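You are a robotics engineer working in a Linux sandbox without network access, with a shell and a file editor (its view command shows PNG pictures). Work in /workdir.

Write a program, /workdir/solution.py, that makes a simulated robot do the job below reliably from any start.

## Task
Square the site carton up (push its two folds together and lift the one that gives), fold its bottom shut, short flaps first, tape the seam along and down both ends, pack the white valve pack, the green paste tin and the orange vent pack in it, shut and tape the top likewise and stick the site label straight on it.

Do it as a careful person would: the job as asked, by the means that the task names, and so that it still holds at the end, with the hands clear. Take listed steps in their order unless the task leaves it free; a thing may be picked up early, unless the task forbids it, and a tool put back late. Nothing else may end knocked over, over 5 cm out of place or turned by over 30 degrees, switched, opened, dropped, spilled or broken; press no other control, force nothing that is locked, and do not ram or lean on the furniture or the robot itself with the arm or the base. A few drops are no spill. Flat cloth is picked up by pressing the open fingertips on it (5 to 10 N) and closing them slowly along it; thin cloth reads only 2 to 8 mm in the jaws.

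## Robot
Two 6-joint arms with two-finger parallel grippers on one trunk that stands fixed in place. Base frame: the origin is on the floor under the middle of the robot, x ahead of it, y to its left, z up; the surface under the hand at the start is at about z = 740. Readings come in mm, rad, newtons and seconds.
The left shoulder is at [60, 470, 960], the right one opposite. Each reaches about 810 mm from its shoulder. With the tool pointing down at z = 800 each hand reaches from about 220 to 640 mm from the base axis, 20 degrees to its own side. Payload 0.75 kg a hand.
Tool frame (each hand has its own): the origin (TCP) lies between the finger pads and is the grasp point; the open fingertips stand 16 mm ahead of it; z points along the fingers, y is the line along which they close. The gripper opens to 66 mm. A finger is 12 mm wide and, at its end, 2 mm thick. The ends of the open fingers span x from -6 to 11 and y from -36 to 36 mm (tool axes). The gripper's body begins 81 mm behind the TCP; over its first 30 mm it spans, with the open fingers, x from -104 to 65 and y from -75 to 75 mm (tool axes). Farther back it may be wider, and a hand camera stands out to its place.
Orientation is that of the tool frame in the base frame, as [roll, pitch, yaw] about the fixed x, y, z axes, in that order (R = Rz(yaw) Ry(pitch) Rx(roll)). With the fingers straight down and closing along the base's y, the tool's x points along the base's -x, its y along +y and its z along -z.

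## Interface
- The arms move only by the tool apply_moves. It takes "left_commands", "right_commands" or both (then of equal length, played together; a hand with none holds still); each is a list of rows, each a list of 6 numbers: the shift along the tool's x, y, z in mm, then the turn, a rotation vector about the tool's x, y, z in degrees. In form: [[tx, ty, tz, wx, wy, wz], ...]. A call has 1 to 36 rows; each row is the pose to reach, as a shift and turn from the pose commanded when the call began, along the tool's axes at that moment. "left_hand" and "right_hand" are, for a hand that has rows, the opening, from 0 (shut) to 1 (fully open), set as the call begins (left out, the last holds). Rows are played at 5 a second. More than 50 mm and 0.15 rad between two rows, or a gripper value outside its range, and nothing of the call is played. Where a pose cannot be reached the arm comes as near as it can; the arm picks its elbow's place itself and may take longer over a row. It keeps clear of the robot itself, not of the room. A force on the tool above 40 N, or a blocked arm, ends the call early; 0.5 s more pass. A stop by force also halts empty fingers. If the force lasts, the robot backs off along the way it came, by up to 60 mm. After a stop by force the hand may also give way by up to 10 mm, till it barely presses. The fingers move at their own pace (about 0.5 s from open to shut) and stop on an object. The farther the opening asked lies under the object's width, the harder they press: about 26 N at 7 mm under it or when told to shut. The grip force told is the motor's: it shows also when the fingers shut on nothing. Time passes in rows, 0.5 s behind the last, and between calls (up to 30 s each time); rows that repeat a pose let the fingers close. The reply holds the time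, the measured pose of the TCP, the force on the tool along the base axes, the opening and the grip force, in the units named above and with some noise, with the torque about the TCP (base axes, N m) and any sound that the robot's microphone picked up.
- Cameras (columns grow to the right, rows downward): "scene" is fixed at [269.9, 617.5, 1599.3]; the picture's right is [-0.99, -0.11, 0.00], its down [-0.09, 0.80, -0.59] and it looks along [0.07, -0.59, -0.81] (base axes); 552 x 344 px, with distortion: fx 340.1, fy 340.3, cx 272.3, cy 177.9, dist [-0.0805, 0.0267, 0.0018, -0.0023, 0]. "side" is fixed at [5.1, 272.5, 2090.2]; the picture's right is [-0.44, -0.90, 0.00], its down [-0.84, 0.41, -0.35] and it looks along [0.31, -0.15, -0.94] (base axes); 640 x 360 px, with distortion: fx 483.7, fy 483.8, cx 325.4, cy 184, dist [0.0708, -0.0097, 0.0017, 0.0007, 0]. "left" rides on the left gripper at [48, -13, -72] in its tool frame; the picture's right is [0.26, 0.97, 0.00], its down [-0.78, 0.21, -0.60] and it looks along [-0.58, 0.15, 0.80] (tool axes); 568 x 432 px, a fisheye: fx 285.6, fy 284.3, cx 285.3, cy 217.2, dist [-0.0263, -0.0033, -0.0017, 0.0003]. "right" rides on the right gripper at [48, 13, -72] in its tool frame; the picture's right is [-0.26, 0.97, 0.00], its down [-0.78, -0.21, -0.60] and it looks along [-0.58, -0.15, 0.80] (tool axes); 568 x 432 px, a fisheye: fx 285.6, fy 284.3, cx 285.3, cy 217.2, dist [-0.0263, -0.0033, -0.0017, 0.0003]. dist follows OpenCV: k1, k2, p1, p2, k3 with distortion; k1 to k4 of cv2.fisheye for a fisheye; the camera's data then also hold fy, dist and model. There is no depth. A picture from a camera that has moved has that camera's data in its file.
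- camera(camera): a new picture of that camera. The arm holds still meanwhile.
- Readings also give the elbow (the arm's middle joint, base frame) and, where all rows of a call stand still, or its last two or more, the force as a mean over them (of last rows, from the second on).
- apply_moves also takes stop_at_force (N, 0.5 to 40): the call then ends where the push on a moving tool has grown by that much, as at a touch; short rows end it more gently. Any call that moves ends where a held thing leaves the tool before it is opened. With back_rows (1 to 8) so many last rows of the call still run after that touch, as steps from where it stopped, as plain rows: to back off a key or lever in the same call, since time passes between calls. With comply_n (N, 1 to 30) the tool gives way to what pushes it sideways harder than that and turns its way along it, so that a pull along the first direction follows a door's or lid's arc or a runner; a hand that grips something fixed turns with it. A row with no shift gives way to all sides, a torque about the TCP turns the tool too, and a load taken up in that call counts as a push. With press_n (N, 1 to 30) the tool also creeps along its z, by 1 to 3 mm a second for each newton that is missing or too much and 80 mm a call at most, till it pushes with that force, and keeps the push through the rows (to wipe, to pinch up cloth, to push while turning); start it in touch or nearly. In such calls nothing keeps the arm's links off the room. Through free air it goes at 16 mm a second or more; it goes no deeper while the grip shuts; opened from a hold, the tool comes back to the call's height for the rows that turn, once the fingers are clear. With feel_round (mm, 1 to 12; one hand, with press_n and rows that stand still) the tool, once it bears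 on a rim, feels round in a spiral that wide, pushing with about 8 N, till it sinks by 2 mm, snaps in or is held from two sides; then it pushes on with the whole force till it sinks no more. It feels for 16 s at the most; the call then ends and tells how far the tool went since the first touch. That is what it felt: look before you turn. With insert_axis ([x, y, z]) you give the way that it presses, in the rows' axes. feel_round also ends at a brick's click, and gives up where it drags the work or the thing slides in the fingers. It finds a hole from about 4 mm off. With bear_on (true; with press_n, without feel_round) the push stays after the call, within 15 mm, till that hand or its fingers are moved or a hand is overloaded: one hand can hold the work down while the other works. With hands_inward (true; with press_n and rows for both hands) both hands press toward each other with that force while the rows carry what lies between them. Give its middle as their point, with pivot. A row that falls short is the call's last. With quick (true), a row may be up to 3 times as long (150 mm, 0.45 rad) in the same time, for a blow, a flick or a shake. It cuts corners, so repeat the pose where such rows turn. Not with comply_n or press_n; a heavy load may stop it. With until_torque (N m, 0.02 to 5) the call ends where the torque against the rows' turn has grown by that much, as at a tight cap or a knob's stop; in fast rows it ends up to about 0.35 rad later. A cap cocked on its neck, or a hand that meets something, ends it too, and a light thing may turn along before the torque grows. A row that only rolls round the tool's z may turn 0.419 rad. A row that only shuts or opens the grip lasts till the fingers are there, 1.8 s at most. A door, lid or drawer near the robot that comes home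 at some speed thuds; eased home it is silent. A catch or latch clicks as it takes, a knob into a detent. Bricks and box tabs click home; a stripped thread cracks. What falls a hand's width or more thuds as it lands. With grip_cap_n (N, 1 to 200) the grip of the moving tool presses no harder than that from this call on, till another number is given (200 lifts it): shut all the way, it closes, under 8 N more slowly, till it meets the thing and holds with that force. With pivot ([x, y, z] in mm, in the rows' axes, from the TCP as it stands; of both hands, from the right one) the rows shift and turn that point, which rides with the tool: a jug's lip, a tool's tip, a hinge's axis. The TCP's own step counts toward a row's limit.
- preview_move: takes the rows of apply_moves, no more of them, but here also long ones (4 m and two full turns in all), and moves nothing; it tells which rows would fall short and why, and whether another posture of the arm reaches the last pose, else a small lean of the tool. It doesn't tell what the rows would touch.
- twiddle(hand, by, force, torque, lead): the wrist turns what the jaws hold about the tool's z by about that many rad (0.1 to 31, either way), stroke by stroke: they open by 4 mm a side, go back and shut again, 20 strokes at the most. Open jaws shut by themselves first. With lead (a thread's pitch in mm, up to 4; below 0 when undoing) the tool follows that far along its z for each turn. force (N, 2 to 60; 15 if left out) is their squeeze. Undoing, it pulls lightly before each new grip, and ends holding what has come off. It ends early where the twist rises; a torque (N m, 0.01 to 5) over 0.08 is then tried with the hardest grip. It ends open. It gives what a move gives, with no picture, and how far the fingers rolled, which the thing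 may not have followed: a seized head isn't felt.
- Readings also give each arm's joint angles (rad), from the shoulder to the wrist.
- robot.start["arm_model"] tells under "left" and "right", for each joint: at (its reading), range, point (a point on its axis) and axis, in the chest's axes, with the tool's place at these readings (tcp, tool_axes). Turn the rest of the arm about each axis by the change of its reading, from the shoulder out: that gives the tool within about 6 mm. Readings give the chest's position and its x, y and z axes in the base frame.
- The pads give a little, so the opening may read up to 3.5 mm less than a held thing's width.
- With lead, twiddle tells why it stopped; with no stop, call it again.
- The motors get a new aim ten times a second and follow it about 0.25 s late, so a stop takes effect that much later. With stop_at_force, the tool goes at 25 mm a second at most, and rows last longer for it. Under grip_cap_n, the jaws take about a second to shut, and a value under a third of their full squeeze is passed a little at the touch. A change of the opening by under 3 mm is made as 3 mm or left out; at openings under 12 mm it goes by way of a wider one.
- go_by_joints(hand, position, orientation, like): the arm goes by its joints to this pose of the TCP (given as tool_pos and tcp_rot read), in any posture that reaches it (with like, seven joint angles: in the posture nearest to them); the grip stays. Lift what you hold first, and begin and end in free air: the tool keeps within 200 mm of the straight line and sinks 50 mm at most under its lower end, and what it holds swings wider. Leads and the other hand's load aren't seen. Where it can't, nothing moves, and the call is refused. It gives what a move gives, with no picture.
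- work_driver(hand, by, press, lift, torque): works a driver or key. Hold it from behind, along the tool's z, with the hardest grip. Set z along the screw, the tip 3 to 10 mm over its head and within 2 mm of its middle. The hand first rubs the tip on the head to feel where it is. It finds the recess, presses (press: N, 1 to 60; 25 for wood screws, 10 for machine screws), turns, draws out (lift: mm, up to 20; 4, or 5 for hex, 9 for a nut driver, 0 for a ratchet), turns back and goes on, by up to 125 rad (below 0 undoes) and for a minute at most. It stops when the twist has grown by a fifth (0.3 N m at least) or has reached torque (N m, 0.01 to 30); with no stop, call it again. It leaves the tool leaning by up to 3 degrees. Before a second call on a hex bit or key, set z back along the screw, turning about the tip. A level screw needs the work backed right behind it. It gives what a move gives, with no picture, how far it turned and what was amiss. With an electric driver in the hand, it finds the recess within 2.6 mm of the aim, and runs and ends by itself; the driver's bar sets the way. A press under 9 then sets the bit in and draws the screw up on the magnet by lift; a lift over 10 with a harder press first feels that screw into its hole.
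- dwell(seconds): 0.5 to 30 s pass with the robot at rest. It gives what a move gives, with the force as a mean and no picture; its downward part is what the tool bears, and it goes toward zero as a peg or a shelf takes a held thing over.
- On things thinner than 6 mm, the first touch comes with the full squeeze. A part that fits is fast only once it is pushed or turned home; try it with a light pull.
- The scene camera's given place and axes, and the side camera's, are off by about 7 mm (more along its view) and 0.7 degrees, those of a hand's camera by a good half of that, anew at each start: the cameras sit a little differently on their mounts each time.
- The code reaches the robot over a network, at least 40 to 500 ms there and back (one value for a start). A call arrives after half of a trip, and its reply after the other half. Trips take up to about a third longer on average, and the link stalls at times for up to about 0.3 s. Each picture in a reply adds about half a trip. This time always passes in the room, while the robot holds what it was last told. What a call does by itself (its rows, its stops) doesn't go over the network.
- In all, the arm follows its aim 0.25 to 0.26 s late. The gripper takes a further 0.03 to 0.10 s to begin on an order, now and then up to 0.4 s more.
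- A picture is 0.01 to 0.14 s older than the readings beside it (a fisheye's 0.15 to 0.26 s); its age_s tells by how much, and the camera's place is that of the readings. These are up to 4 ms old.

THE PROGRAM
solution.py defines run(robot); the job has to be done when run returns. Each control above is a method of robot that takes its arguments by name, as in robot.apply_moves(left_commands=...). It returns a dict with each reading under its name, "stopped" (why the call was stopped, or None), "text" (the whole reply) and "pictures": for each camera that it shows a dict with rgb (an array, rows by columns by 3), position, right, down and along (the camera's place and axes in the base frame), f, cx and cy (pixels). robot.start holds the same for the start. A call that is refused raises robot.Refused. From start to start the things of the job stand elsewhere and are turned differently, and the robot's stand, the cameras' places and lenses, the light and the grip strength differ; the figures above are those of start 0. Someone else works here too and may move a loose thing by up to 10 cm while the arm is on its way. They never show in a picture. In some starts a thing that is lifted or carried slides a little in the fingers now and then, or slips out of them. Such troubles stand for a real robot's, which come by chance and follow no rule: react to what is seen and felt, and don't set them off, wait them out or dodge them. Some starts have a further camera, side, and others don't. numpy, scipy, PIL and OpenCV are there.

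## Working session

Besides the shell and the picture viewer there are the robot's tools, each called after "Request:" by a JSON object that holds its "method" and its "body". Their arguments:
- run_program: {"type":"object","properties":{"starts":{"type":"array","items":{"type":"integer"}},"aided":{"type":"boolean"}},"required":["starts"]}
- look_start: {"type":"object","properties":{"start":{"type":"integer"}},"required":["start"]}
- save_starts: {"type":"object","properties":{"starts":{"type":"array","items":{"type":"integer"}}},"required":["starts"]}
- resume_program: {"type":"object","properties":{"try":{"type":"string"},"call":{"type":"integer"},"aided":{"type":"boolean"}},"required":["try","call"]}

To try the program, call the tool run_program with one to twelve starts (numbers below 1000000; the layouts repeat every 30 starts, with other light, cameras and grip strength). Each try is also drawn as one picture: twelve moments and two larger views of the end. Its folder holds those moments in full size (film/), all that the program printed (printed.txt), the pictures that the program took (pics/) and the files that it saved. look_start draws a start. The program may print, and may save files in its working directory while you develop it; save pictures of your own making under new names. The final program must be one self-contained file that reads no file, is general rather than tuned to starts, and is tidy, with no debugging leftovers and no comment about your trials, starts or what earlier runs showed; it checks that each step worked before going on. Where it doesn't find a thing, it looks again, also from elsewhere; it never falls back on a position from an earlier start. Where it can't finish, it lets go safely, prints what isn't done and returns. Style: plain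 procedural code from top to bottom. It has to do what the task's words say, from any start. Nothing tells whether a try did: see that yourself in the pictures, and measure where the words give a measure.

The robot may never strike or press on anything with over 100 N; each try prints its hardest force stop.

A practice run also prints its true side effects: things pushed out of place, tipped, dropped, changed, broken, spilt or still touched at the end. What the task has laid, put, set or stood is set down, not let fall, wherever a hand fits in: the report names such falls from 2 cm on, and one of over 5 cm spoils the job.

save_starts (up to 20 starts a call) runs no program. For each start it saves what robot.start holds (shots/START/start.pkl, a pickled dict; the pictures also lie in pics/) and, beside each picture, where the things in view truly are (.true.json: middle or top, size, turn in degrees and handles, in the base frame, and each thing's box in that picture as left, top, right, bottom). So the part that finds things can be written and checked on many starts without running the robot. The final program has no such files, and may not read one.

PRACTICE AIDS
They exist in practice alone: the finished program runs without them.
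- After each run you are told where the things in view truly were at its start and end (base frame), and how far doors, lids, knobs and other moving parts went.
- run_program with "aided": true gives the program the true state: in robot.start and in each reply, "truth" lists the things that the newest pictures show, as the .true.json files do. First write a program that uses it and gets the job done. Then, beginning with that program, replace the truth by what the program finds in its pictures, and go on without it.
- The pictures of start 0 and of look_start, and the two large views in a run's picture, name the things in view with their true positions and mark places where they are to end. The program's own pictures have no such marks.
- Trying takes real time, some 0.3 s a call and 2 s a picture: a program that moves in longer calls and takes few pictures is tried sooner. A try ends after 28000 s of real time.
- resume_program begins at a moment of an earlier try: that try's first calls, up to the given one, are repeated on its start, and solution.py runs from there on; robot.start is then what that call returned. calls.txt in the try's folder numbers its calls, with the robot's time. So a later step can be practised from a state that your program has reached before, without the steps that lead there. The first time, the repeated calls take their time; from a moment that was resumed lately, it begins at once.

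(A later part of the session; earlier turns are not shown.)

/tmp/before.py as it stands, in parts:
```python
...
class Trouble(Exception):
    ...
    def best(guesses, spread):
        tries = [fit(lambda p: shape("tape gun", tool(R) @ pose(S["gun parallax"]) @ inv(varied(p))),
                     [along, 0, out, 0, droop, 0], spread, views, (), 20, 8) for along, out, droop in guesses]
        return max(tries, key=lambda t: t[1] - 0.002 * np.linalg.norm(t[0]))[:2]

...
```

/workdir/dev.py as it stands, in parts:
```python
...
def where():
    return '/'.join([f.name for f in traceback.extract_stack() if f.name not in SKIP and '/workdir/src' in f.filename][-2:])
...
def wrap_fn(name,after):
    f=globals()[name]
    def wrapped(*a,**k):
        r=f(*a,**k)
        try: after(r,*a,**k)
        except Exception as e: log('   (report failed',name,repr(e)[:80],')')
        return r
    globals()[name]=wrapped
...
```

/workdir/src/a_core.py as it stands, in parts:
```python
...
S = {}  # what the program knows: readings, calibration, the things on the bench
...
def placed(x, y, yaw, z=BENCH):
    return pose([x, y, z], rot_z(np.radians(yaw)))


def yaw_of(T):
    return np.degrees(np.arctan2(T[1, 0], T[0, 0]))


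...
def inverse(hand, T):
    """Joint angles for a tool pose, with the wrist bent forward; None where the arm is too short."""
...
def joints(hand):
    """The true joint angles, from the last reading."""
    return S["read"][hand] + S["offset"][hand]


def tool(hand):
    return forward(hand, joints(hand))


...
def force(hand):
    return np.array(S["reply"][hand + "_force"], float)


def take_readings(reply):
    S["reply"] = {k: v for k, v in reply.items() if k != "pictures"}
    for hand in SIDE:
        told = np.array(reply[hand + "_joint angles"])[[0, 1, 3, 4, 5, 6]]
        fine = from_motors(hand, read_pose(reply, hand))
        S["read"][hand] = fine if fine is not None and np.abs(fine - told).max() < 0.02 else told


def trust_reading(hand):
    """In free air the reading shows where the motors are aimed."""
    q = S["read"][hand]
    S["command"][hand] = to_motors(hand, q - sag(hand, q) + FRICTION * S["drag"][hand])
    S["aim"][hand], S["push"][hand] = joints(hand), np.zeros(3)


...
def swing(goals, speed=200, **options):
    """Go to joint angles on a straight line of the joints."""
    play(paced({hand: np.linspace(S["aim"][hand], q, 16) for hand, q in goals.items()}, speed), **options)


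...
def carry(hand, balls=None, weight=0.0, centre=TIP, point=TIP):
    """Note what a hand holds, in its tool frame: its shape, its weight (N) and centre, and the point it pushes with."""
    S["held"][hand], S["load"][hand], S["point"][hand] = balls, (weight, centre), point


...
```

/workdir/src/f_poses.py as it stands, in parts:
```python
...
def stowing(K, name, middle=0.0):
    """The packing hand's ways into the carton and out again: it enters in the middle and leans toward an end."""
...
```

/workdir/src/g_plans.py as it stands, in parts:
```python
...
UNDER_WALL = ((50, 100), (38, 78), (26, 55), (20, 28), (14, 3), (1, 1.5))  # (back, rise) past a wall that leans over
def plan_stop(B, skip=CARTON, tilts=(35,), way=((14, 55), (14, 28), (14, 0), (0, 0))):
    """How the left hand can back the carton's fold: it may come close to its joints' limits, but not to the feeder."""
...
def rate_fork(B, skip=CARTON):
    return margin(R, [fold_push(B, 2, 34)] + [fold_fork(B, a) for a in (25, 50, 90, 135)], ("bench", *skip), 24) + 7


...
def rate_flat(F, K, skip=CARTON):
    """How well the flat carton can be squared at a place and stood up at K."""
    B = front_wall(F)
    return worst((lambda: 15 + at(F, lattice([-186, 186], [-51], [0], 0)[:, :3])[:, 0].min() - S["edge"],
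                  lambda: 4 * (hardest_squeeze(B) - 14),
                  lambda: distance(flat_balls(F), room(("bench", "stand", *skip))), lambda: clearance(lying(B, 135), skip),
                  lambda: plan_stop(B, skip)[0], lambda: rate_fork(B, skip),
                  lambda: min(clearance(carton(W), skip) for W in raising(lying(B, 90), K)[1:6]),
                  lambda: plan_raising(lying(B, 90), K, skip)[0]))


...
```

Request:
{"method": "resume_program", "body": {"try": "113_start130", "call": 456, "aided": true}}

```text
start 130: the program ran to its end; ended at 979 s after 16 calls; force stops 0; side effects: site valve is still touched; picture: runs/116_start130/film.png
truly, at the start (base frame, mm): site carton middle [465.0, -25.0, 742.0], turned -90.0 degrees; white valve pack middle [434.0, 189.0, 759.0], turned 125.0 degrees; site carton inside top [420.0, -25.0, 818.0], turned -90.0 degrees; green paste tin middle [552.0, 355.0, 758.0], turned 177.0 degrees; orange vent pack middle [342.0, 299.0, 756.0], turned 30.0 degrees; site label middle [580.0, 200.0, 815.0], turned -90.0 degrees; site carton front bottom flap middle [376.0, -25.0, 742.0], turned to 0.0 degrees (shut 90.0, open 0.0); site carton left bottom flap middle [380.0, 10.0, 748.0], turned to 0.0 degrees (shut 90.0, open 0.0); site carton back bottom flap middle [376.0, -175.0, 751.0], turned to 0.0 degrees (shut 90.0, open 0.0); site carton left wall middle [465.0, 10.0, 748.0], turned to 2.0 degrees (shut 90.0, open 0.0); site carton right bottom flap middle [380.0, -210.0, 744.0], turned to -0.0 degrees (shut 90.0, open 0.0); site carton back wall middle [465.0, -175.0, 751.0], turned to 178.0 degrees (shut 90.0, open 0.0); site carton right wall middle [465.0, -210.0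, 744.0], turned to 2.0 degrees (shut 90.0, open 0.0); site carton left top flap middle [550.0, 10.0, 748.0], turned to 0.0 degrees (shut 90.0, open 0.0); site carton front top flap middle [554.0, -25.0, 742.0], turned to 0.0 degrees (shut 90.0, open 0.0); site carton back top flap middle [554.0, -175.0, 751.0], turned to 0.0 degrees (shut 90.0, open 0.0)
truly, at the end (base frame, mm): site carton middle [538.0, -224.0, 792.0], turned -53.0 degrees; white valve pack middle [350.0, 114.0, 764.0], turned 75.0 degrees; site carton inside top [477.0, -270.0, 748.0], turned -53.0 degrees; green paste tin middle [552.0, 355.0, 758.0], turned 177.0 degrees; orange vent pack middle [342.0, 299.0, 756.0], turned 30.0 degrees; site label middle [580.0, 200.0, 815.0], turned -90.0 degrees; label feeder middle [606.0, 200.0, 777.0], turned -90.0 degrees; site carton left wall middle [409.0, -180.0, 792.0], turned to 90.8 degrees (shut 90.0, open 0.0); site carton left top flap middle [409.0, -180.0, 877.0], turned to 0.0 degrees (shut 90.0, open 0.0); site carton left bottom flap middle [431.0, -210.0, 746.0], turned to 89.9 degrees (shut 90.0, open 0.0); site carton front bottom flap middle [508.0, -247.0, 742.0], turned to 90.1 degrees (shut 90.0, open 0.0); site carton front top flap middle [538.0, -224.0, 881.0], turned to 1.1 degrees (shut 90.0, open 0.0); site carton back bottom flap middle [444.0, -291.0, 742.0], turned to 90.2 degrees (shut 90.0, open 0.0)
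truly, parts that move: site carton front bottom flap turns from 90 (shut) to 0 (open) degrees: 0 at the start, -3.7 to 90.3 on the way, 90.1 at the end; site carton left bottom flap turns from 90 (shut) to 0 (open) degrees: 0 at the start, 0 to 139 on the way, 89.9 at the end; site carton back bottom flap turns from 90 (shut) to 0 (open) degrees: 0 at the start, -0.2 to 90.3 on the way, 90.2 at the end; site carton left wall turns from 90 (shut) to 0 (open) degrees: 2 at the start, 2 to 135 on the way, 90.8 at the end; site carton right bottom flap turns from 90 (shut) to 0 (open) degrees: -0 at the start, -0.3 to 137.3 on the way, 89.9 at the end; site carton back wall turns from 90 (shut) to 0 (open) degrees: 178 at the start, 45 to 178 on the way, 89.2 at the end; site carton right wall turns from 90 (shut) to 0 (open) degrees: 2 at the start, 2 to 135 on the way, 90.8 at the end; site carton left top flap turns from 90 (shut) to 0 (open) degrees: 0 at the start, 0 to 0 on the way, 0 at the end
begin q [ 60.3  63.7  38.   12.7  53.5 -16.2] tcp [360.4 134.6 795.7] F [ 1.6  2.  -9.4] M [0.26, -0.05, -0.07] w 47.1
white valve pack [351.0, 117.0, 773.0] 75.0
goal [ 38.8  12.2  94.8   6.7  46.4 -13.6]
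150 ok q [ 53.4  48.5  54.   12.6  52.2 -15.8] tcp [414.   69.  867.4] F [10.5 15.5 -4.6] M [0.08, -0.1, -0.04] w 47.1
  out q [ 60.6  64.   39.2  12.8  50.8 -16.3] tcp [358.8 137.8 787.5] F [ -8.2 -16.6  -0.5] M [0.16, 0.03, -0.03] w 47.1
  lifted q [ 60.2  64.1  37.3  12.6  54.3 -16.1] tcp [361.  133.5 794.6] F [-2.2 -5.  -5.6] M [0.24, 0.01, -0.08] w 47.1
150 ok q [ 53.4  49.1  55.1  12.4  51.2 -15.5] tcp [412.7  66.6 854.6] F [11.3 15.6 -5.2] M [-0.1, 0.04, 0.03] w 47.1
  out q [ 60.4  64.5  38.   12.7  52.1 -16.5] tcp [360.2 136.8 788.1] F [ -9.5 -16.8  -1.2] M [0.27, -0.02, -0.07] w 47.1
  lifted q [ 60.3  64.3  37.2  12.9  53.8 -16.1] tcp [359.5 135.8 793. ] F [-2.7 -4.2 -4.5] M [0.3, -0.03, -0.08] w 47.1
100 ok q [ 53.3  48.7  55.1  12.   51.  -15.4] tcp [415.   66.2 858.6] F [11.1 14.8 -5.7] M [0.22, -0.09, -0.08] w 47.1
  out q [ 60.3  63.3  40.7  13.3  50.7 -17. ] tcp [358.6 133.8 786.7] F [ -8.9 -15.8   0.7] M [0.11, 0.06, -0.01] w 47.1
  lifted q [ 60.3  64.   37.4  12.7  53.5 -16.2] tcp [360.5 136.2 795.7] F [-10.9 -16.8  -0.8] M [0.18, -0.12, -0.03] w 47.1
60 ok q [ 53.2  49.6  54.1  12.2  52.  -15.4] tcp [415.2  66.3 854.5] F [12.3 15.4 -4.8] M [0.0, 0.14, -0.01] w 47.1
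  out q [ 60.4  64.1  38.8  13.   51.  -16.5] tcp [360.2 138.2 788.9] F [ -9.9 -16.1  -0.2] M [0.15, -0.15, -0.04] w 47.1
  lifted q [ 60.4  64.1  38.4  12.5  53.5 -16.1] tcp [358.6 132.  787.9] F [ 0.2 -0.3 -7.7] M [0.23, -0.05, -0.08] w 47.1
30 ok q [ 53.3  48.9  54.4  12.4  51.8 -15.5] tcp [414.4  67.7 861.3] F [12.6 15.2 -4.3] M [-0.07, 0.21, 0.02] w 47.1
  out q [ 60.3  64.2  38.6  13.4  51.2 -17. ] tcp [360.9 137.8 788.8] F [ -8.6 -16.7  -0.6] M [0.14, -0.13, -0.07] w 47.1
  lifted q [ 60.3  64.3  38.3  12.7  53.6 -16.4] tcp [359.1 131.6 786.3] F [-0.3 -0.6 -6.6] M [0.26, -0.03, -0.06] w 47.1
```

```bash
cd /workdir && cat > solution.py <<'EOF'
import sys; sys.path.insert(0,'/workdir')
from dev import *
def run(robot):
    S.update(pickle.load(open('/workdir/state/rebuilt_113_start130.pkl','rb'))); S['robot']=robot
    take_readings(robot.start); S['drag'][R]=np.array([0,-1,-1,-1,1,1.]); carry(R,np.zeros((0,4)),1.0)
    for h in SIDE: trust_reading(h)
    K=placed(426,-156,-41,BENCH+HEIGHT/2); goal=inverse(R,stowing(K,'valve pack')[0][0]); q0=S['aim'][R]-np.radians([0,4,0,0,0,0])
    def safe(f):
        for k in range(8):
            try: f(); return k
            except Trouble as e: take_readings(robot.dwell(seconds=1.0)); trust_reading(R)
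    swing({R:q0+(goal-q0)*0.3},50)
    for speed in (200,150,100,50):
        out=[]
        for k in range(5):
            a=safe(lambda:swing({R:q0},60)); f=force(R); z=tool(R)[2,3]
            b=safe(lambda:swing({R:q0+(goal-q0)*0.3},speed)); out.append((a,b,round(np.linalg.norm(force(R)-f))))
        print('speed',speed,'lowest tcp z %.0f'%z,'(stops out, stops back, swing of the reading)',out)
EOF
```

```text
(no output)
```

Request:
{"method": "resume_program", "body": {"try": "113_start130", "call": 456, "aided": true}}

```text
start 130: the program ran to its end; ended at 1072 s after 61 calls; force stops 10, the hardest at 46 N; side effects: site valve is still touched; picture: runs/117_start130/film.png
truly, at the start (base frame, mm): site carton middle [465.0, -25.0, 742.0], turned -90.0 degrees; white valve pack middle [434.0, 189.0, 759.0], turned 125.0 degrees; site carton inside top [420.0, -25.0, 818.0], turned -90.0 degrees; green paste tin middle [552.0, 355.0, 758.0], turned 177.0 degrees; orange vent pack middle [342.0, 299.0, 756.0], turned 30.0 degrees; site label middle [580.0, 200.0, 815.0], turned -90.0 degrees; site carton front bottom flap middle [376.0, -25.0, 742.0], turned to 0.0 degrees (shut 90.0, open 0.0); site carton left bottom flap middle [380.0, 10.0, 748.0], turned to 0.0 degrees (shut 90.0, open 0.0); site carton back bottom flap middle [376.0, -175.0, 751.0], turned to 0.0 degrees (shut 90.0, open 0.0); site carton left wall middle [465.0, 10.0, 748.0], turned to 2.0 degrees (shut 90.0, open 0.0); site carton right bottom flap middle [380.0, -210.0, 744.0], turned to -0.0 degrees (shut 90.0, open 0.0); site carton back wall middle [465.0, -175.0, 751.0], turned to 178.0 degrees (shut 90.0, open 0.0); site carton right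 wall middle [465.0, -210.0, 744.0], turned to 2.0 degrees (shut 90.0, open 0.0); site carton left top flap middle [550.0, 10.0, 748.0], turned to 0.0 degrees (shut 90.0, open 0.0); site carton front top flap middle [554.0, -25.0, 742.0], turned to 0.0 degrees (shut 90.0, open 0.0); site carton back top flap middle [554.0, -175.0, 751.0], turned to 0.0 degrees (shut 90.0, open 0.0)
truly, at the end (base frame, mm): site carton middle [538.0, -224.0, 792.0], turned -53.0 degrees; white valve pack middle [406.0, 54.0, 864.0], turned 67.0 degrees; site carton inside top [477.0, -270.0, 748.0], turned -53.0 degrees; green paste tin middle [552.0, 355.0, 758.0], turned 177.0 degrees; orange vent pack middle [342.0, 299.0, 756.0], turned 30.0 degrees; site label middle [580.0, 200.0, 815.0], turned -90.0 degrees; site carton left top flap middle [409.0, -180.0, 877.0], turned to 0.0 degrees (shut 90.0, open 0.0); label feeder middle [606.0, 200.0, 777.0], turned -90.0 degrees; site carton left wall middle [409.0, -180.0, 792.0], turned to 90.8 degrees (shut 90.0, open 0.0); site carton left bottom flap middle [431.0, -210.0, 746.0], turned to 89.9 degrees (shut 90.0, open 0.0); site carton front top flap middle [538.0, -224.0, 881.0], turned to 1.1 degrees (shut 90.0, open 0.0); site carton front bottom flap middle [508.0, -247.0, 742.0], turned to 90.1 degrees (shut 90.0, open 0.0); site carton back top flap middle [414.0, -314.0, 881.0], turned to 0.0 degrees (shut 90.0, open 0.0); site carton back bottom flap middle [444.0, -291.0, 742.0], turned to 90.2 degrees (shut 90.0, open 0.0); site carton back wall middle [414.0, -314.0, 792.0], turned to 89.2 degrees (shut 90.0, open 0.0); site carton right bottom flap middle [521.0, -328.0, 746.0], turned to 89.9 degrees (shut 90.0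, open 0.0)
truly, parts that move: site carton front bottom flap turns from 90 (shut) to 0 (open) degrees: 0 at the start, 0 to 90.1 on the way, 90.1 at the end; site carton left bottom flap turns from 90 (shut) to 0 (open) degrees: 0 at the start, 0 to 89.9 on the way, 89.9 at the end; site carton back bottom flap turns from 90 (shut) to 0 (open) degrees: 0 at the start, 0 to 90.2 on the way, 90.2 at the end; site carton left wall turns from 90 (shut) to 0 (open) degrees: 2 at the start, 2 to 90.8 on the way, 90.8 at the end; site carton right bottom flap turns from 90 (shut) to 0 (open) degrees: -0 at the start, -0 to 89.9 on the way, 89.9 at the end; site carton back wall turns from 90 (shut) to 0 (open) degrees: 178 at the start, 89.2 to 178 on the way, 89.2 at the end; site carton right wall turns from 90 (shut) to 0 (open) degrees: 2 at the start, 2 to 2 on the way, 2 at the end; site carton left top flap turns from 90 (shut) to 0 (open) degrees: 0 at the start, 0 to 0 on the way, 0 at the end
speed 200 lowest tcp z 853 (stops out, stops back, swing of the reading) [(0, 1, 38), (0, 2, 40), (0, 1, 38), (0, 1, 39), (0, 1, 39)]
speed 150 lowest tcp z 854 (stops out, stops back, swing of the reading) [(0, 1, 40), (0, 1, 37), (0, 0, 39), (0, 1, 31), (0, 1, 40)]
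speed 100 lowest tcp z 853 (stops out, stops back, swing of the reading) [(0, 0, 40), (0, 0, 36), (0, 0, 39), (0, 0, 37), (0, 0, 37)]
speed 50 lowest tcp z 852 (stops out, stops back, swing of the reading) [(0, 0, 33), (0, 0, 39), (0, 0, 39), (0, 0, 39), (0, 0, 31)]
```

```bash
cd /workdir && cp -r src old/src_112 && cp old/solution_112.py solution.py
python3 - <<'EOF'
import glob
for d in sorted(glob.glob('/workdir/runs/09[3-9]_*')+glob.glob('/workdir/runs/11[23]_*')):
    try: L=[l.split() for l in open(d+'/calls.txt')]
    except Exception: continue
    k=[l[-1][0] for l in L]; s=''.join(k)
    print(d.split('/')[-1],[i+1 for i in range(len(s)) if s[i:i+4]=='dcdc'][:5],end=' | ')
EOF
echo; grep -h "fork check\|stop (" runs/09[2-6]*/log.txt | cut -c1-90 | paste - - | head -50; sed -n 1,18p src/f_poses.py
```

```text
093_start60 [191, 295, 696] | 093_start61 [152, 256, 711] | 093_start64 [152, 178, 283, 699] | 093_start69 [149, 265, 655] | 093_start70 [149, 176, 275, 664] | 093_start71 [159, 265, 671] | 093_start73 [] | 093_start74 [190, 216, 323, 722] | 093_start78 [151, 259, 745] | 093_start80 [205, 311, 701] | 093_start87 [152, 252, 669] | 093_start89 [163, 271, 665] | 094_start61 [184, 294, 669] | 094_start69 [190, 293, 710] | 094_start73 [179, 283, 685] | 094_start78 [149, 254, 670] | 095_start78 [151, 259] | 096_start62 [154, 180, 286, 648] | 096_start63 [174, 201, 304, 683] | 096_start65 [149, 259, 682] | 096_start66 [198, 297, 687] | 096_start67 [149, 254, 334, 985, 1052] | 096_start68 [169, 196, 302, 686] | 096_start72 [149, 252, 648] | 096_start75 [169, 195, 298, 700] | 096_start76 [198, 303, 691] | 096_start77 [178, 282, 797] | 096_start79 [135, 162, 267, 680] | 096_start82 [220, 247, 347, 740, 817] | 097_start100 [147, 175, 279, 663] | 097_start101 [150, 255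, 657] | 097_start90 [191, 292, 663] | 097_start91 [153, 253, 672] | 097_start92 [154, 254, 640] | 097_start93 [172, 279, 679] | 097_start94 [173, 200, 301, 675] | 097_start95 [149, 251, 685] | 097_start96 [179, 284, 668] | 097_start97 [149, 247, 640] | 097_start98 [171, 277, 684] | 097_start99 [149, 270, 762] | 098_start102 [186, 287, 661] | 098_start103 [151, 178, 280, 692] | 098_start104 [152, 255, 687] | 098_start105 [169, 196, 299, 679] | 098_start106 [223, 328, 711] | 098_start107 [180, 288, 727] | 098_start108 [170, 288, 677] | 098_start109 [138, 242, 696] | 098_start110 [202, 305, 698] | 098_start111 [203, 310, 689] | 098_start112 [187, 286, 712] | 098_start113 [178, 281, 672] | 099_start114 [169, 272, 708] | 099_start115 [149, 255, 691] | 099_start116 [176, 280, 639] | 099_start117 [149, 250, 669] | 099_start118 [151, 255, 661] | 099_start119 [141, 246] | 112_start120 [168, 268, 666] | 112_start121 [152, 255, 642] | 112_start122 [157, 259, 641] | 112_start123 [171, 199, 299, 816] | 112_start124 [149, 176, 279, 721] | 112_start125 [150, 251, 658] | 112_start126 [197, 299, 812] | 112_start127 [149, 176, 282, 671] | 112_start128 [168, 287, 675] | 112_start137 [178, 287, 689] | 112_start147 [152, 257, 653] | 112_start149 [163, 272, 680] | 113_start129 [150, 254, 645] | 113_start130 [151, 177, 282, 705] | 113_start131 [153, 262, 652] | 113_start132 [147, 251, 638] | 113_start133 [148, 250, 635] | 113_start134 [134, 241, 646] | 113_start135 [172, 200, 305, 710] | 113_start136 [183, 286, 362, 763] | 113_start138 [183, 285, 706] | 113_start139 [137, 242, 635] | 113_start140 [278] | 113_start141 [187, 266, 370, 815] | 
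 158 stop (np.float64(36.10814561393999), (47, 0, 1))	 174 fork check 19 0.68 true 18.9
 184 stop (np.float64(25.24357469090181), (47, 0, 1))	 200 fork check 11 0.84 true 11.7
 215 stop (np.float64(20.18462089602757), (39, -22, 1))	 230 fork check 15 0.60 true 14.4
 239 stop (np.float64(18.404475292031883), (35, -22, 1))	 254 fork check 5 0.69 true 4.6
 147 stop (np.float64(26.11077335585082), (47, -22, -1))	 162 fork check 23 0.85 true 23.1
 140 stop (np.float64(23.487311808276896), (47, -12, -1))	 155 fork check 23 0.70 true 22.7
 188 stop (np.float64(19.780471099140527), (35, -22, 1))	 204 fork check 19 0.22 true -55.3
 265 stop (np.float64(18.86913352441536), (35, -22, 1))	 281 fork check 14 0.94 true 14.9
 161 stop (np.float64(20.66978673869819), (35, -12, -1))	 176 fork check 20 0.83 true 19.2
 171 stop (np.float64(20.109633115478093), (47, -22, -1))	 187 fork check 21 0.94 true 20.9
 177 stop (np.float64(29.844427377690035), (47, 0, 1))	 193 fork check 18 0.92 true 18.1
 167 stop (np.float64(31.208211080417826), (47, -12, 1))	 182 fork check 22 0.95 true 21.6
 136 stop (np.float64(9.670179744546749), (35, -22, 1))	 152 fork check 12 0.68 true 12.0
 140 stop (np.float64(22.24649430870232), (47, -12, -1))	 157 fork check 19 0.88 true 18.5
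 167 stop (np.float64(22.786715508427328), (47, -12, -1))	 183 fork check 24 0.91 true 24.0
 159 stop (np.float64(21.65703904612159), (47, -22, 1))	 177 fork check 19 0.88 true 19.0
 187 stop (np.float64(20.47417926029701), (47, -22, 1))	 204 fork check 25 0.84 true 25.0
 136 stop (np.float64(23.300057126677316), (47, 0, -1))	 152 fork check 31 0.74 true 29.3
 184 stop (np.float64(32.365522127564105), (47, 0, 1))	 201 fork check 18 0.84 true 18.1
 135 stop (np.float64(24.893006299085023), (47, -12, 1))	 152 fork check 20 0.85 true 19.9
 156 stop (np.float64(33.84993089421797), (47, -12, -1))	 172 fork check 14 0.82 true 13.3
 183 stop (np.float64(37.68201340446953), (47, -12, -1))	 199 fork check 19 0.84 true 18.4
 135 stop (np.float64(50.42930716159579), (47, 12, 1))	 152 fork check 19 0.88 true 19.4
 154 stop (np.float64(55.86562536314227), (47, 0, 1))	 172 fork check 19 0.87 true 19.5
 182 stop (np.float64(47.907724803431364), (47, 0, 1))	 198 fork check 21 0.88 true 20.9
 185 stop (np.float64(20.90752450231422), (39, 0, -1))	 201 fork check 16 0.84 true 15.2
 165 stop (np.float64(20.498282612410865), (35, -12, -1))	 181 fork check 16 0.94 true 16.0
 122 stop (np.float64(35.700562645364116), (39, 12, -1))	 138 fork check 17 0.82 true 17.3
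 149 stop (np.float64(26.437265451844468), (39, 12, -1))	 165 fork check 25 0.88 true 24.9
 206 stop (np.float64(64.01646470630286), (47, 0, 1))	 223 fork check 18 0.84 true 17.9
 234 stop (np.float64(66.58023523092157), (47, 0, 1))	 250 fork check 18 0.78 true 18.9


# ---------------------------------------------------------------- the hands' poses at the carton

def at_fold(point, tilt, lean, sense, y):
    """Fingers that point toward +x by a tilt and toward -y by a lean.

    The lower corner of the tip's edge at y leads, and lies at the point."""
    rotation = turn(-np.sign(tilt) * lean / 2 * Z) @ turn(-lean * X) @ axes([sind(tilt), 0, -cosd(tilt)], x=-sense * Y)
    corners = [rotation @ [x, y * np.sign(rotation[0, 1] * tilt), 16] for x in (-3, 9)]
    return pose(point - min(corners, key=lambda corner: corner[2]), rotation)


def stop_finger(B, tilt, lean, sense, back=0.0, rise=0.0):
    """The shut left fingers on the bench, against the carton's left fold."""
    return B @ at_fold([-110 - back, 0, 2.8 * cosd(lean) + rise], tilt, lean, sense, 2.5)
```

```bash
cd /workdir && cat tools/dryall.sh; cat tools/dry.py; sed -n 112,126p src/g_plans.py; sed -n 177,195p src/g_plans.py; grep -n "def worst" -A10 src/*.py | cut -d- -f3-
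```

```text
cd /workdir; (timeout 570 python tools/dry.py $(seq 0 2 28) > /tmp/d1.txt 2>&1 &  timeout 570 python tools/dry.py $(seq 1 2 29) > /tmp/d2.txt 2>&1; wait); cat /tmp/d1.txt /tmp/d2.txt | sed -E 's/ [0-9]+:[0-9]+\/[0-4]\b//g' | cut -c1-300
"""dry run without physics: perfect world, logs the tightest clearances per step"""
import sys; sys.path.insert(0,'/workdir')
import dev
from dev import *
G=vars(dev); TIGHT={}; COUNT={}
def fake_play(paths,grip=None,push=None,**o):
    push=push or {}; w=where(); COUNT['rows']=COUNT.get('rows',0)+len(next(iter(paths.values())))+3
    for h,x in (grip or {}).items(): S['reply'][h+'_grip_width']=x
    n=len(next(iter(paths.values())))
    for k in list(range(0,n,2))+[n-1]:
        q={h:paths[h][k] if h in paths else S['aim'][h] for h in SIDE}; B={h:arm_balls(h,q[h]) for h in SIDE}
        d={'arms':apart(B[L],B[R])}
        for h in paths:
            body=arm_balls(h,q[h],laden=False)[len(FINGER)*2:]
            for name,bl in S['room'].items(): d[h[0]+':'+name]=distance(body if name in('carton','flat carton','bench') or 'take' in w or 'stick' in w or 'set_down' in w else B[h],bl)
            d[h[0]+':ease']=3*ease(q[h])
        for name,v in d.items():
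            if v<TIGHT.get((w,name),8): TIGHT[(w,name)]=v
    for h in paths: S['aim'][h]=np.array(paths[h][-1]); S['read'][h]=S['aim'][h]-S['offset'][h]; S['push'][h]=push.get(h,np.zeros(3))
    return False
def fake_grip(hand,width,rows=3,**o):
    f=sys._getframe(1); n=f.f_code.co_name
    if width==0: width={'pinch':2.6,'take_gun':21.8}.get(n,0) if n!='take_good' else size_of(f.f_locals['name'])[1]-.6
    S['reply'][hand+'_grip_width']=width; return width
def fake_look(hand): COUNT['pics']=COUNT.get('pics',0)+1; return dict(name=hand)
def fake_find(name,*a): return True
G.update(play=fake_play,set_grip=fake_grip,look=fake_look,find=fake_find,fit=lambda shape,guess,*a,**k:(np.array(guess,float),.9,0),print=lambda *a:None)
for k,v in dict(swing_flaps=lambda b,v:b,tape_laid=lambda *a:True,seen_inside=lambda *a:True,see_label=lambda *a:np.zeros(3),stains=lambda *a:np.zeros(3)).items(): G[k]=v
first=int(os.environ.get('FIRST',1)); last=int(os.environ.get('LAST',99))
for n in map(int,sys.argv[1:]) if sys.argv[1:] else range(30):
    S.clear(); surveyed(n); TIGHT.clear(); COUNT.clear(); out=[]; t00=time.time()
    if first>1: S.update(pickle.load(open(f'/tmp/dry{n}_{first}.pkl','rb')))
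    for k in range(first,min(last+1,len(STEPS))):
        t0=time.time(); r0=COUNT.get('rows',0)
        try: STEPS[k][1]()
        except Exception as e:
            out.append(f'\n   FAILED {k} {e!r} '+' < '.join(f'{f.name}:{f.lineno}' for f in traceback.extract_tb(e.__traceback__)[::-1])); break
        out.append(f"{k}:{(COUNT.get('rows',0)-r0)/5:.0f}/{time.time()-t0:.0f}")
        pickle.dump({k:v for k,v in S.items() if k!='robot'},open(f'/tmp/dry{n}_{k+1}.pkl','wb'))
    print(n,'pics',COUNT.get('pics'),' '.join(out)); t=[f'{w} {x} {v:.0f}' for (w,x),v in TIGHT.items() if v<float(os.environ.get('BELOW',4)) and not(x[2:]=='carton' and w.split('/')[-1] in('fold_short','carry_carton','pack','square_up'))]
    if t: print('    ','; '.join(t),flush=True)
            for p in sorted(places, key=lambda p: np.hypot(1.5 * (p[0] - x), p[1] + 160) + 3 * abs(p[2] + 35))]


def front_wall(F):
    return F @ pose(-75 * X)


def flat_balls(F):
    return outline(shape("flat carton", F))


def hardest_squeeze(B):
    return min(22, strength(L, stop_finger(B, 35, 0, 1), B[:3, 0]), strength(R, fold_push(B, 11), B[:3, 0]))


def plan_turn(F, by, skip):
    """A place where both hands can turn the flat carton."""
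    def rate(G):
        return worst((lambda: distance(np.vstack([flat_balls(W) for W in turning(G, by)]), room(("bench", "stand", *skip))),
                      lambda: 99 if clear_slide(F, G, skip) else -99,
                      lambda: plan_press(L, turning(G, by), (-120, -150))[0],
                      lambda: plan_press(R, turning(G, by), (100,))[0]))

    return choose(rate, slides(F, S["edge"] + 70), 12)


DIAGONAL = unit([LENGTH, -WIDTH, 0])


def flipping(K, spin, x, y):
    """The carton's poses as it is lifted, rolled over about its diagonal above (x, y) and set down there."""
    high = placed(np.clip(x, 390, 425), y, yaw_of(K) + spin, 985)
    rolls = [turned(high, at(high, -20 * Z), a * high[:3, :3] @ DIAGONAL) for a in (0, 45, 90, 135, 180)]
    down = pose([x, y, BENCH + HEIGHT / 2], rolls[-1][:3, :3])
src/g_plans.py:98:def worst(steps):
    least = 999.0
    for step in steps:
        least = min(least, step())
        if least < 0:
            break
    return least


def work_places(height):
    """Places for the standing carton, the handiest first."""
```

```bash
cd /workdir && python3 - <<'EOF'
s=open('tools/dry.py').read()
if 'STOPS' not in s:
    s=s.replace("first=int(os","STOPS=os.environ.get('STOPS')\nif STOPS:\n    wrap_fn('plan_stop',lambda r,B,*a,**k:where().endswith('fold_over') and out.append(f'stop {r[0]:.0f} {r[1]} B {B[:2,3].round()} {yaw_of(B):.0f} feeder {at(inv(B),S[\"at\"][\"feeder\"][:3,3])[:2].round()}'))\n    wrap_fn('drag_flat',lambda r,p,a:out.append('turn' if len(a)>1 else 'drag')); wrap_fn('take_good',lambda r,*a:out.append('good')); wrap_fn('take_gun',lambda r,*a:out.append('gun'))\nfirst=int(os")
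    open('tools/dry.py','w').write(s)
EOF
time STOPS=1 LAST=2 BELOW=-99 bash tools/dryall.sh | sort -n
```

```text
0 pics 22 good gun turn drag 1:106/13 stop 34 (47, 0, -1) B [396. -96.] -80 feeder [-291.  130.]
1 pics 19 good gun drag 1:90/7 stop 27 (47, -22, -1) B [ 428. -186.] -74 feeder [-277.  153.]
2 pics 19 good good gun stop 33 (47, 12, 1) B [ 438. -190.] -64 feeder [-204.  228.]
3 pics 22 good good gun drag stop 25 (47, -22, 1) B [430. -22.] -89 feeder [-270.  105.]
4 pics 19 good gun drag stop 24 (47, -22, 1) B [ 426. -125.] -90 feeder [-271.  104.]
5 pics 19 good gun drag stop 22 (47, 0, -1) B [ 409. -145.] -93 feeder [-287.  141.]
6 pics 18 good drag turn 1:77/8 stop 56 (47, 12, 1) B [ 388. -184.] -70 feeder [-112.  246.]
7 pics 19 good gun drag stop 29 (47, -12, -1) B [ 439. -154.] -85 feeder [-274.  146.]
8 pics 22 good good gun drag stop 25 (47, -12, 1) B [ 447. -164.] -95 feeder [-273.  164.]
9 pics 19 good gun drag stop 27 (47, 0, 1) B [ 433. -243.] -73 feeder [-187.  212.]
10 pics 19 good gun drag stop 27 (47, -22, 1) B [469. -76.] -90 feeder [-272.  114.]
11 pics 19 good gun drag 1:95/5 stop 19 (35, -12, -1) B [ 425. -172.] -92 feeder [-301.   62.]
12 pics 19 good gun drag stop 46 (47, 12, 1) B [ 411. -172.] -65 feeder [-171.  279.]
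13 pics 19 good gun drag stop 40 (47, -12, 1) B [ 425. -242.] -61 feeder [-215.  206.]
14 pics 19 good gun drag stop 29 (47, 0, -1) B [ 413. -139.] -71 feeder [-236.  190.]
15 pics 19 good gun drag stop 49 (47, 0, 1) B [421. -90.] -75 feeder [-285.  222.]
16 pics 25 good gun drag turn drag 1:119/20 stop 22 (43, 0, -1) B [ 430. -193.] -80 feeder [-301.  102.]
17 pics 27 good gun drag 1:109/7 stop 23 (35, -22, 1) B [ 467. -168.] -89 feeder [-271.  116.]
18 pics 19 good gun drag stop 18 (35, -22, 1) B [ 457. -157.] -84 feeder [-295.   52.]
19 pics 16 good gun stop 37 (39, 12, -1) B [ 402. -159.] -69 feeder [-202.  208.]
20 pics 22 good good gun drag stop 21 (35, -22, 1) B [ 424. -230.] -96 feeder [-288.   67.]
21 pics 22 good good gun drag 1:108/6 stop 19 (35, -22, 1) B [ 418. -247.] -89 feeder [-259.   65.]
22 pics 25 good good good gun drag stop 61 (47, 0, -1) B [448. -28.] -85 feeder [-246.  184.]
23 pics 19 good good gun stop 26 (47, -12, 1) B [ 451. -162.] -92 feeder [-259.  174.]
24 pics 22 good good gun drag stop 32 (47, -12, 1) B [ 420. -153.] -95 feeder [-272.  167.]
25 pics 19 good gun drag stop 26 (39, -12, 1) B [ 462. -174.] -89 feeder [-270.  120.]
26 pics 19 good gun drag stop 21 (43, -12, 1) B [ 427. -240.] -88 feeder [-268.  130.]
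27 pics 15 good drag stop 34 (47, 12, 1) B [ 405. -167.] -61 feeder [-139.  295.]
28 pics 19 good gun drag stop 21 (39, 0, -1) B [ 450. -137.] -78 feeder [-271.  159.]
29 pics 18 gun drag stop 28 (47, -22, -1) B [ 420. -163.] -74 feeder [-272.  151.]
real	1m17.856s
user	2m18.370s
sys	0m0.314s
```

```bash
cd /workdir && python3 - <<'EOF'
p='src/g_plans.py'; s=open(p).read()
s=s.replace('''    """How well the flat carton can be squared at a place and stood up at K."""
''','''    """How well the flat carton can be squared at a place and stood up at K.

    A place where the left hand cannot back the fold from a low angle, and so has to leave it early, is second best."""
''')
s=s.replace('''                  lambda: plan_stop(B, skip)[0], lambda: rate_fork(B, skip),
''','''                  lambda: plan_stop(B, skip)[0], lambda: rate_fork(B, skip),
                  lambda: max(5, plan_stop(B, skip, (43,), UNDER_WALL)[0] - 5),
''')
open(p,'w').write(s)
p='src/a_core.py'; s=open(p).read()
s=s.replace('''    """Go to joint angles on a straight line of the joints."""
''','''    """Go to joint angles on a straight line of the joints; slowly from a stretched arm, which a quick start strains."""
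    if any(S["aim"][hand][2] < 0.9 for hand in goals):
        speed = min(speed, 80)
''')
open(p,'w').write(s)
EOF
time STOPS=1 LAST=2 BELOW=-99 bash tools/dryall.sh | sort -n
```

```text
0 pics 22 good gun turn drag 1:106/11 stop 34 (47, 0, -1) B [396. -96.] -80 feeder [-291.  130.]
1 pics 19 good gun drag 1:90/6 stop 29 (47, -22, -1) B [ 428. -201.] -74 feeder [-291.  157.]
2 pics 19 good good gun stop 33 (47, 12, 1) B [ 438. -190.] -64 feeder [-204.  228.]
3 pics 22 good good gun drag stop 25 (47, -22, 1) B [430. -22.] -89 feeder [-270.  105.]
4 pics 19 good gun drag stop 22 (43, -12, 1) B [ 426. -140.] -90 feeder [-286.  104.]
5 pics 19 good gun drag stop 22 (47, 0, -1) B [ 409. -145.] -93 feeder [-287.  141.]
6 pics 18 good drag turn 1:77/7 stop 56 (47, 12, 1) B [ 388. -184.] -70 feeder [-112.  246.]
7 pics 19 good gun drag stop 29 (47, -12, -1) B [ 439. -154.] -85 feeder [-274.  146.]
8 pics 22 good good gun drag stop 25 (47, -12, 1) B [ 447. -164.] -95 feeder [-273.  164.]
9 pics 19 good gun drag stop 27 (47, 0, 1) B [ 433. -243.] -73 feeder [-187.  212.]
10 pics 19 good gun drag stop 27 (47, -22, 1) B [469. -76.] -90 feeder [-272.  114.]
11 pics 19 good gun drag 1:95/5 stop 23 (47, 0, 1) B [ 425. -217.] -92 feeder [-346.   61.]
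12 pics 19 good gun drag stop 46 (47, 12, 1) B [ 411. -172.] -65 feeder [-171.  279.]
13 pics 19 good gun drag stop 31 (47, -12, 1) B [ 425. -257.] -61 feeder [-229.  213.]
14 pics 16 gun drag 1:69/6 stop 38 (47, 12, 1) B [ 428. -229.] -71 feeder [-326.  204.]
15 pics 19 good gun drag stop 49 (47, 0, 1) B [421. -90.] -75 feeder [-285.  222.]
16 pics 25 good gun drag turn drag 1:123/22 stop 37 (43, 12, -1) B [ 417. -197.] -70 feeder [-278.  165.]
17 pics 27 good gun drag 1:109/6 stop 25 (47, -12, -1) B [ 437. -168.] -89 feeder [-271.  146.]
18 pics 19 good gun drag stop 27 (43, 0, 1) B [ 427. -187.] -84 feeder [-322.   85.]
19 pics 19 good gun drag stop 32 (43, 12, -1) B [ 417. -189.] -69 feeder [-235.  205.]
20 pics 22 good good gun drag stop 27 (43, -12, 1) B [ 394. -245.] -96 feeder [-307.   95.]
21 pics 28 good good gun drag turn drag 1:151/11 stop 33 (47, -12, 1) B [ 398. -257.] -60 feeder [-194.  205.]
22 pics 25 good good good gun drag stop 61 (47, 0, -1) B [448. -28.] -85 feeder [-246.  184.]
23 pics 19 good good gun stop 26 (47, -12, 1) B [ 451. -162.] -92 feeder [-259.  174.]
24 pics 22 good good gun drag stop 32 (47, -12, 1) B [ 420. -153.] -95 feeder [-272.  167.]
25 pics 19 good gun drag stop 31 (47, -12, -1) B [ 432. -174.] -89 feeder [-270.  150.]
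26 pics 19 good gun drag stop 21 (47, 0, -1) B [ 412. -240.] -88 feeder [-268.  145.]
27 pics 15 good drag stop 34 (47, 12, 1) B [ 405. -167.] -61 feeder [-139.  295.]
28 pics 19 good gun drag stop 25 (43, 0, 1) B [ 435. -152.] -78 feeder [-283.  177.]
29 pics 18 gun drag stop 28 (47, -22, -1) B [ 420. -163.] -74 feeder [-272.  151.]
real	1m20.138s
user	2m23.390s
sys	0m0.160s
```

```bash
cd /workdir && ls && wc -l src/*.py solution.py && diff -r src old/src_112
```

```text
__pycache__
data
dev.py
old
pics
runs
shots
solution.py
src
start0
state
tools
view
   556 src/a_core.py
   191 src/b_room.py
    60 src/c_carton.py
   172 src/d_sight.py
   154 src/e_things.py
   134 src/f_poses.py
   273 src/g_plans.py
   138 src/h_look.py
   376 src/i_goods.py
   246 src/j_square.py
   245 src/k_fold.py
   120 src/l_pack.py
   105 src/z_run.py
  2765 solution.py
  5535 total
diff -r src/a_core.py old/src_112/a_core.py
340,342c340
<     """Go to joint angles on a straight line of the joints; slowly from a stretched arm, which a quick start strains."""
<     if any(S["aim"][hand][2] < 0.9 for hand in goals):
<         speed = min(speed, 80)
---
>     """Go to joint angles on a straight line of the joints."""
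diff -r src/g_plans.py old/src_112/g_plans.py
128,130c128
<     """How well the flat carton can be squared at a place and stood up at K.
< 
<     A place where the left hand cannot back the fold from a low angle, and so has to leave it early, is second best."""
---
>     """How well the flat carton can be squared at a place and stood up at K."""
136d133
<                   lambda: max(5, plan_stop(B, skip, (43,), UNDER_WALL)[0] - 5),
```

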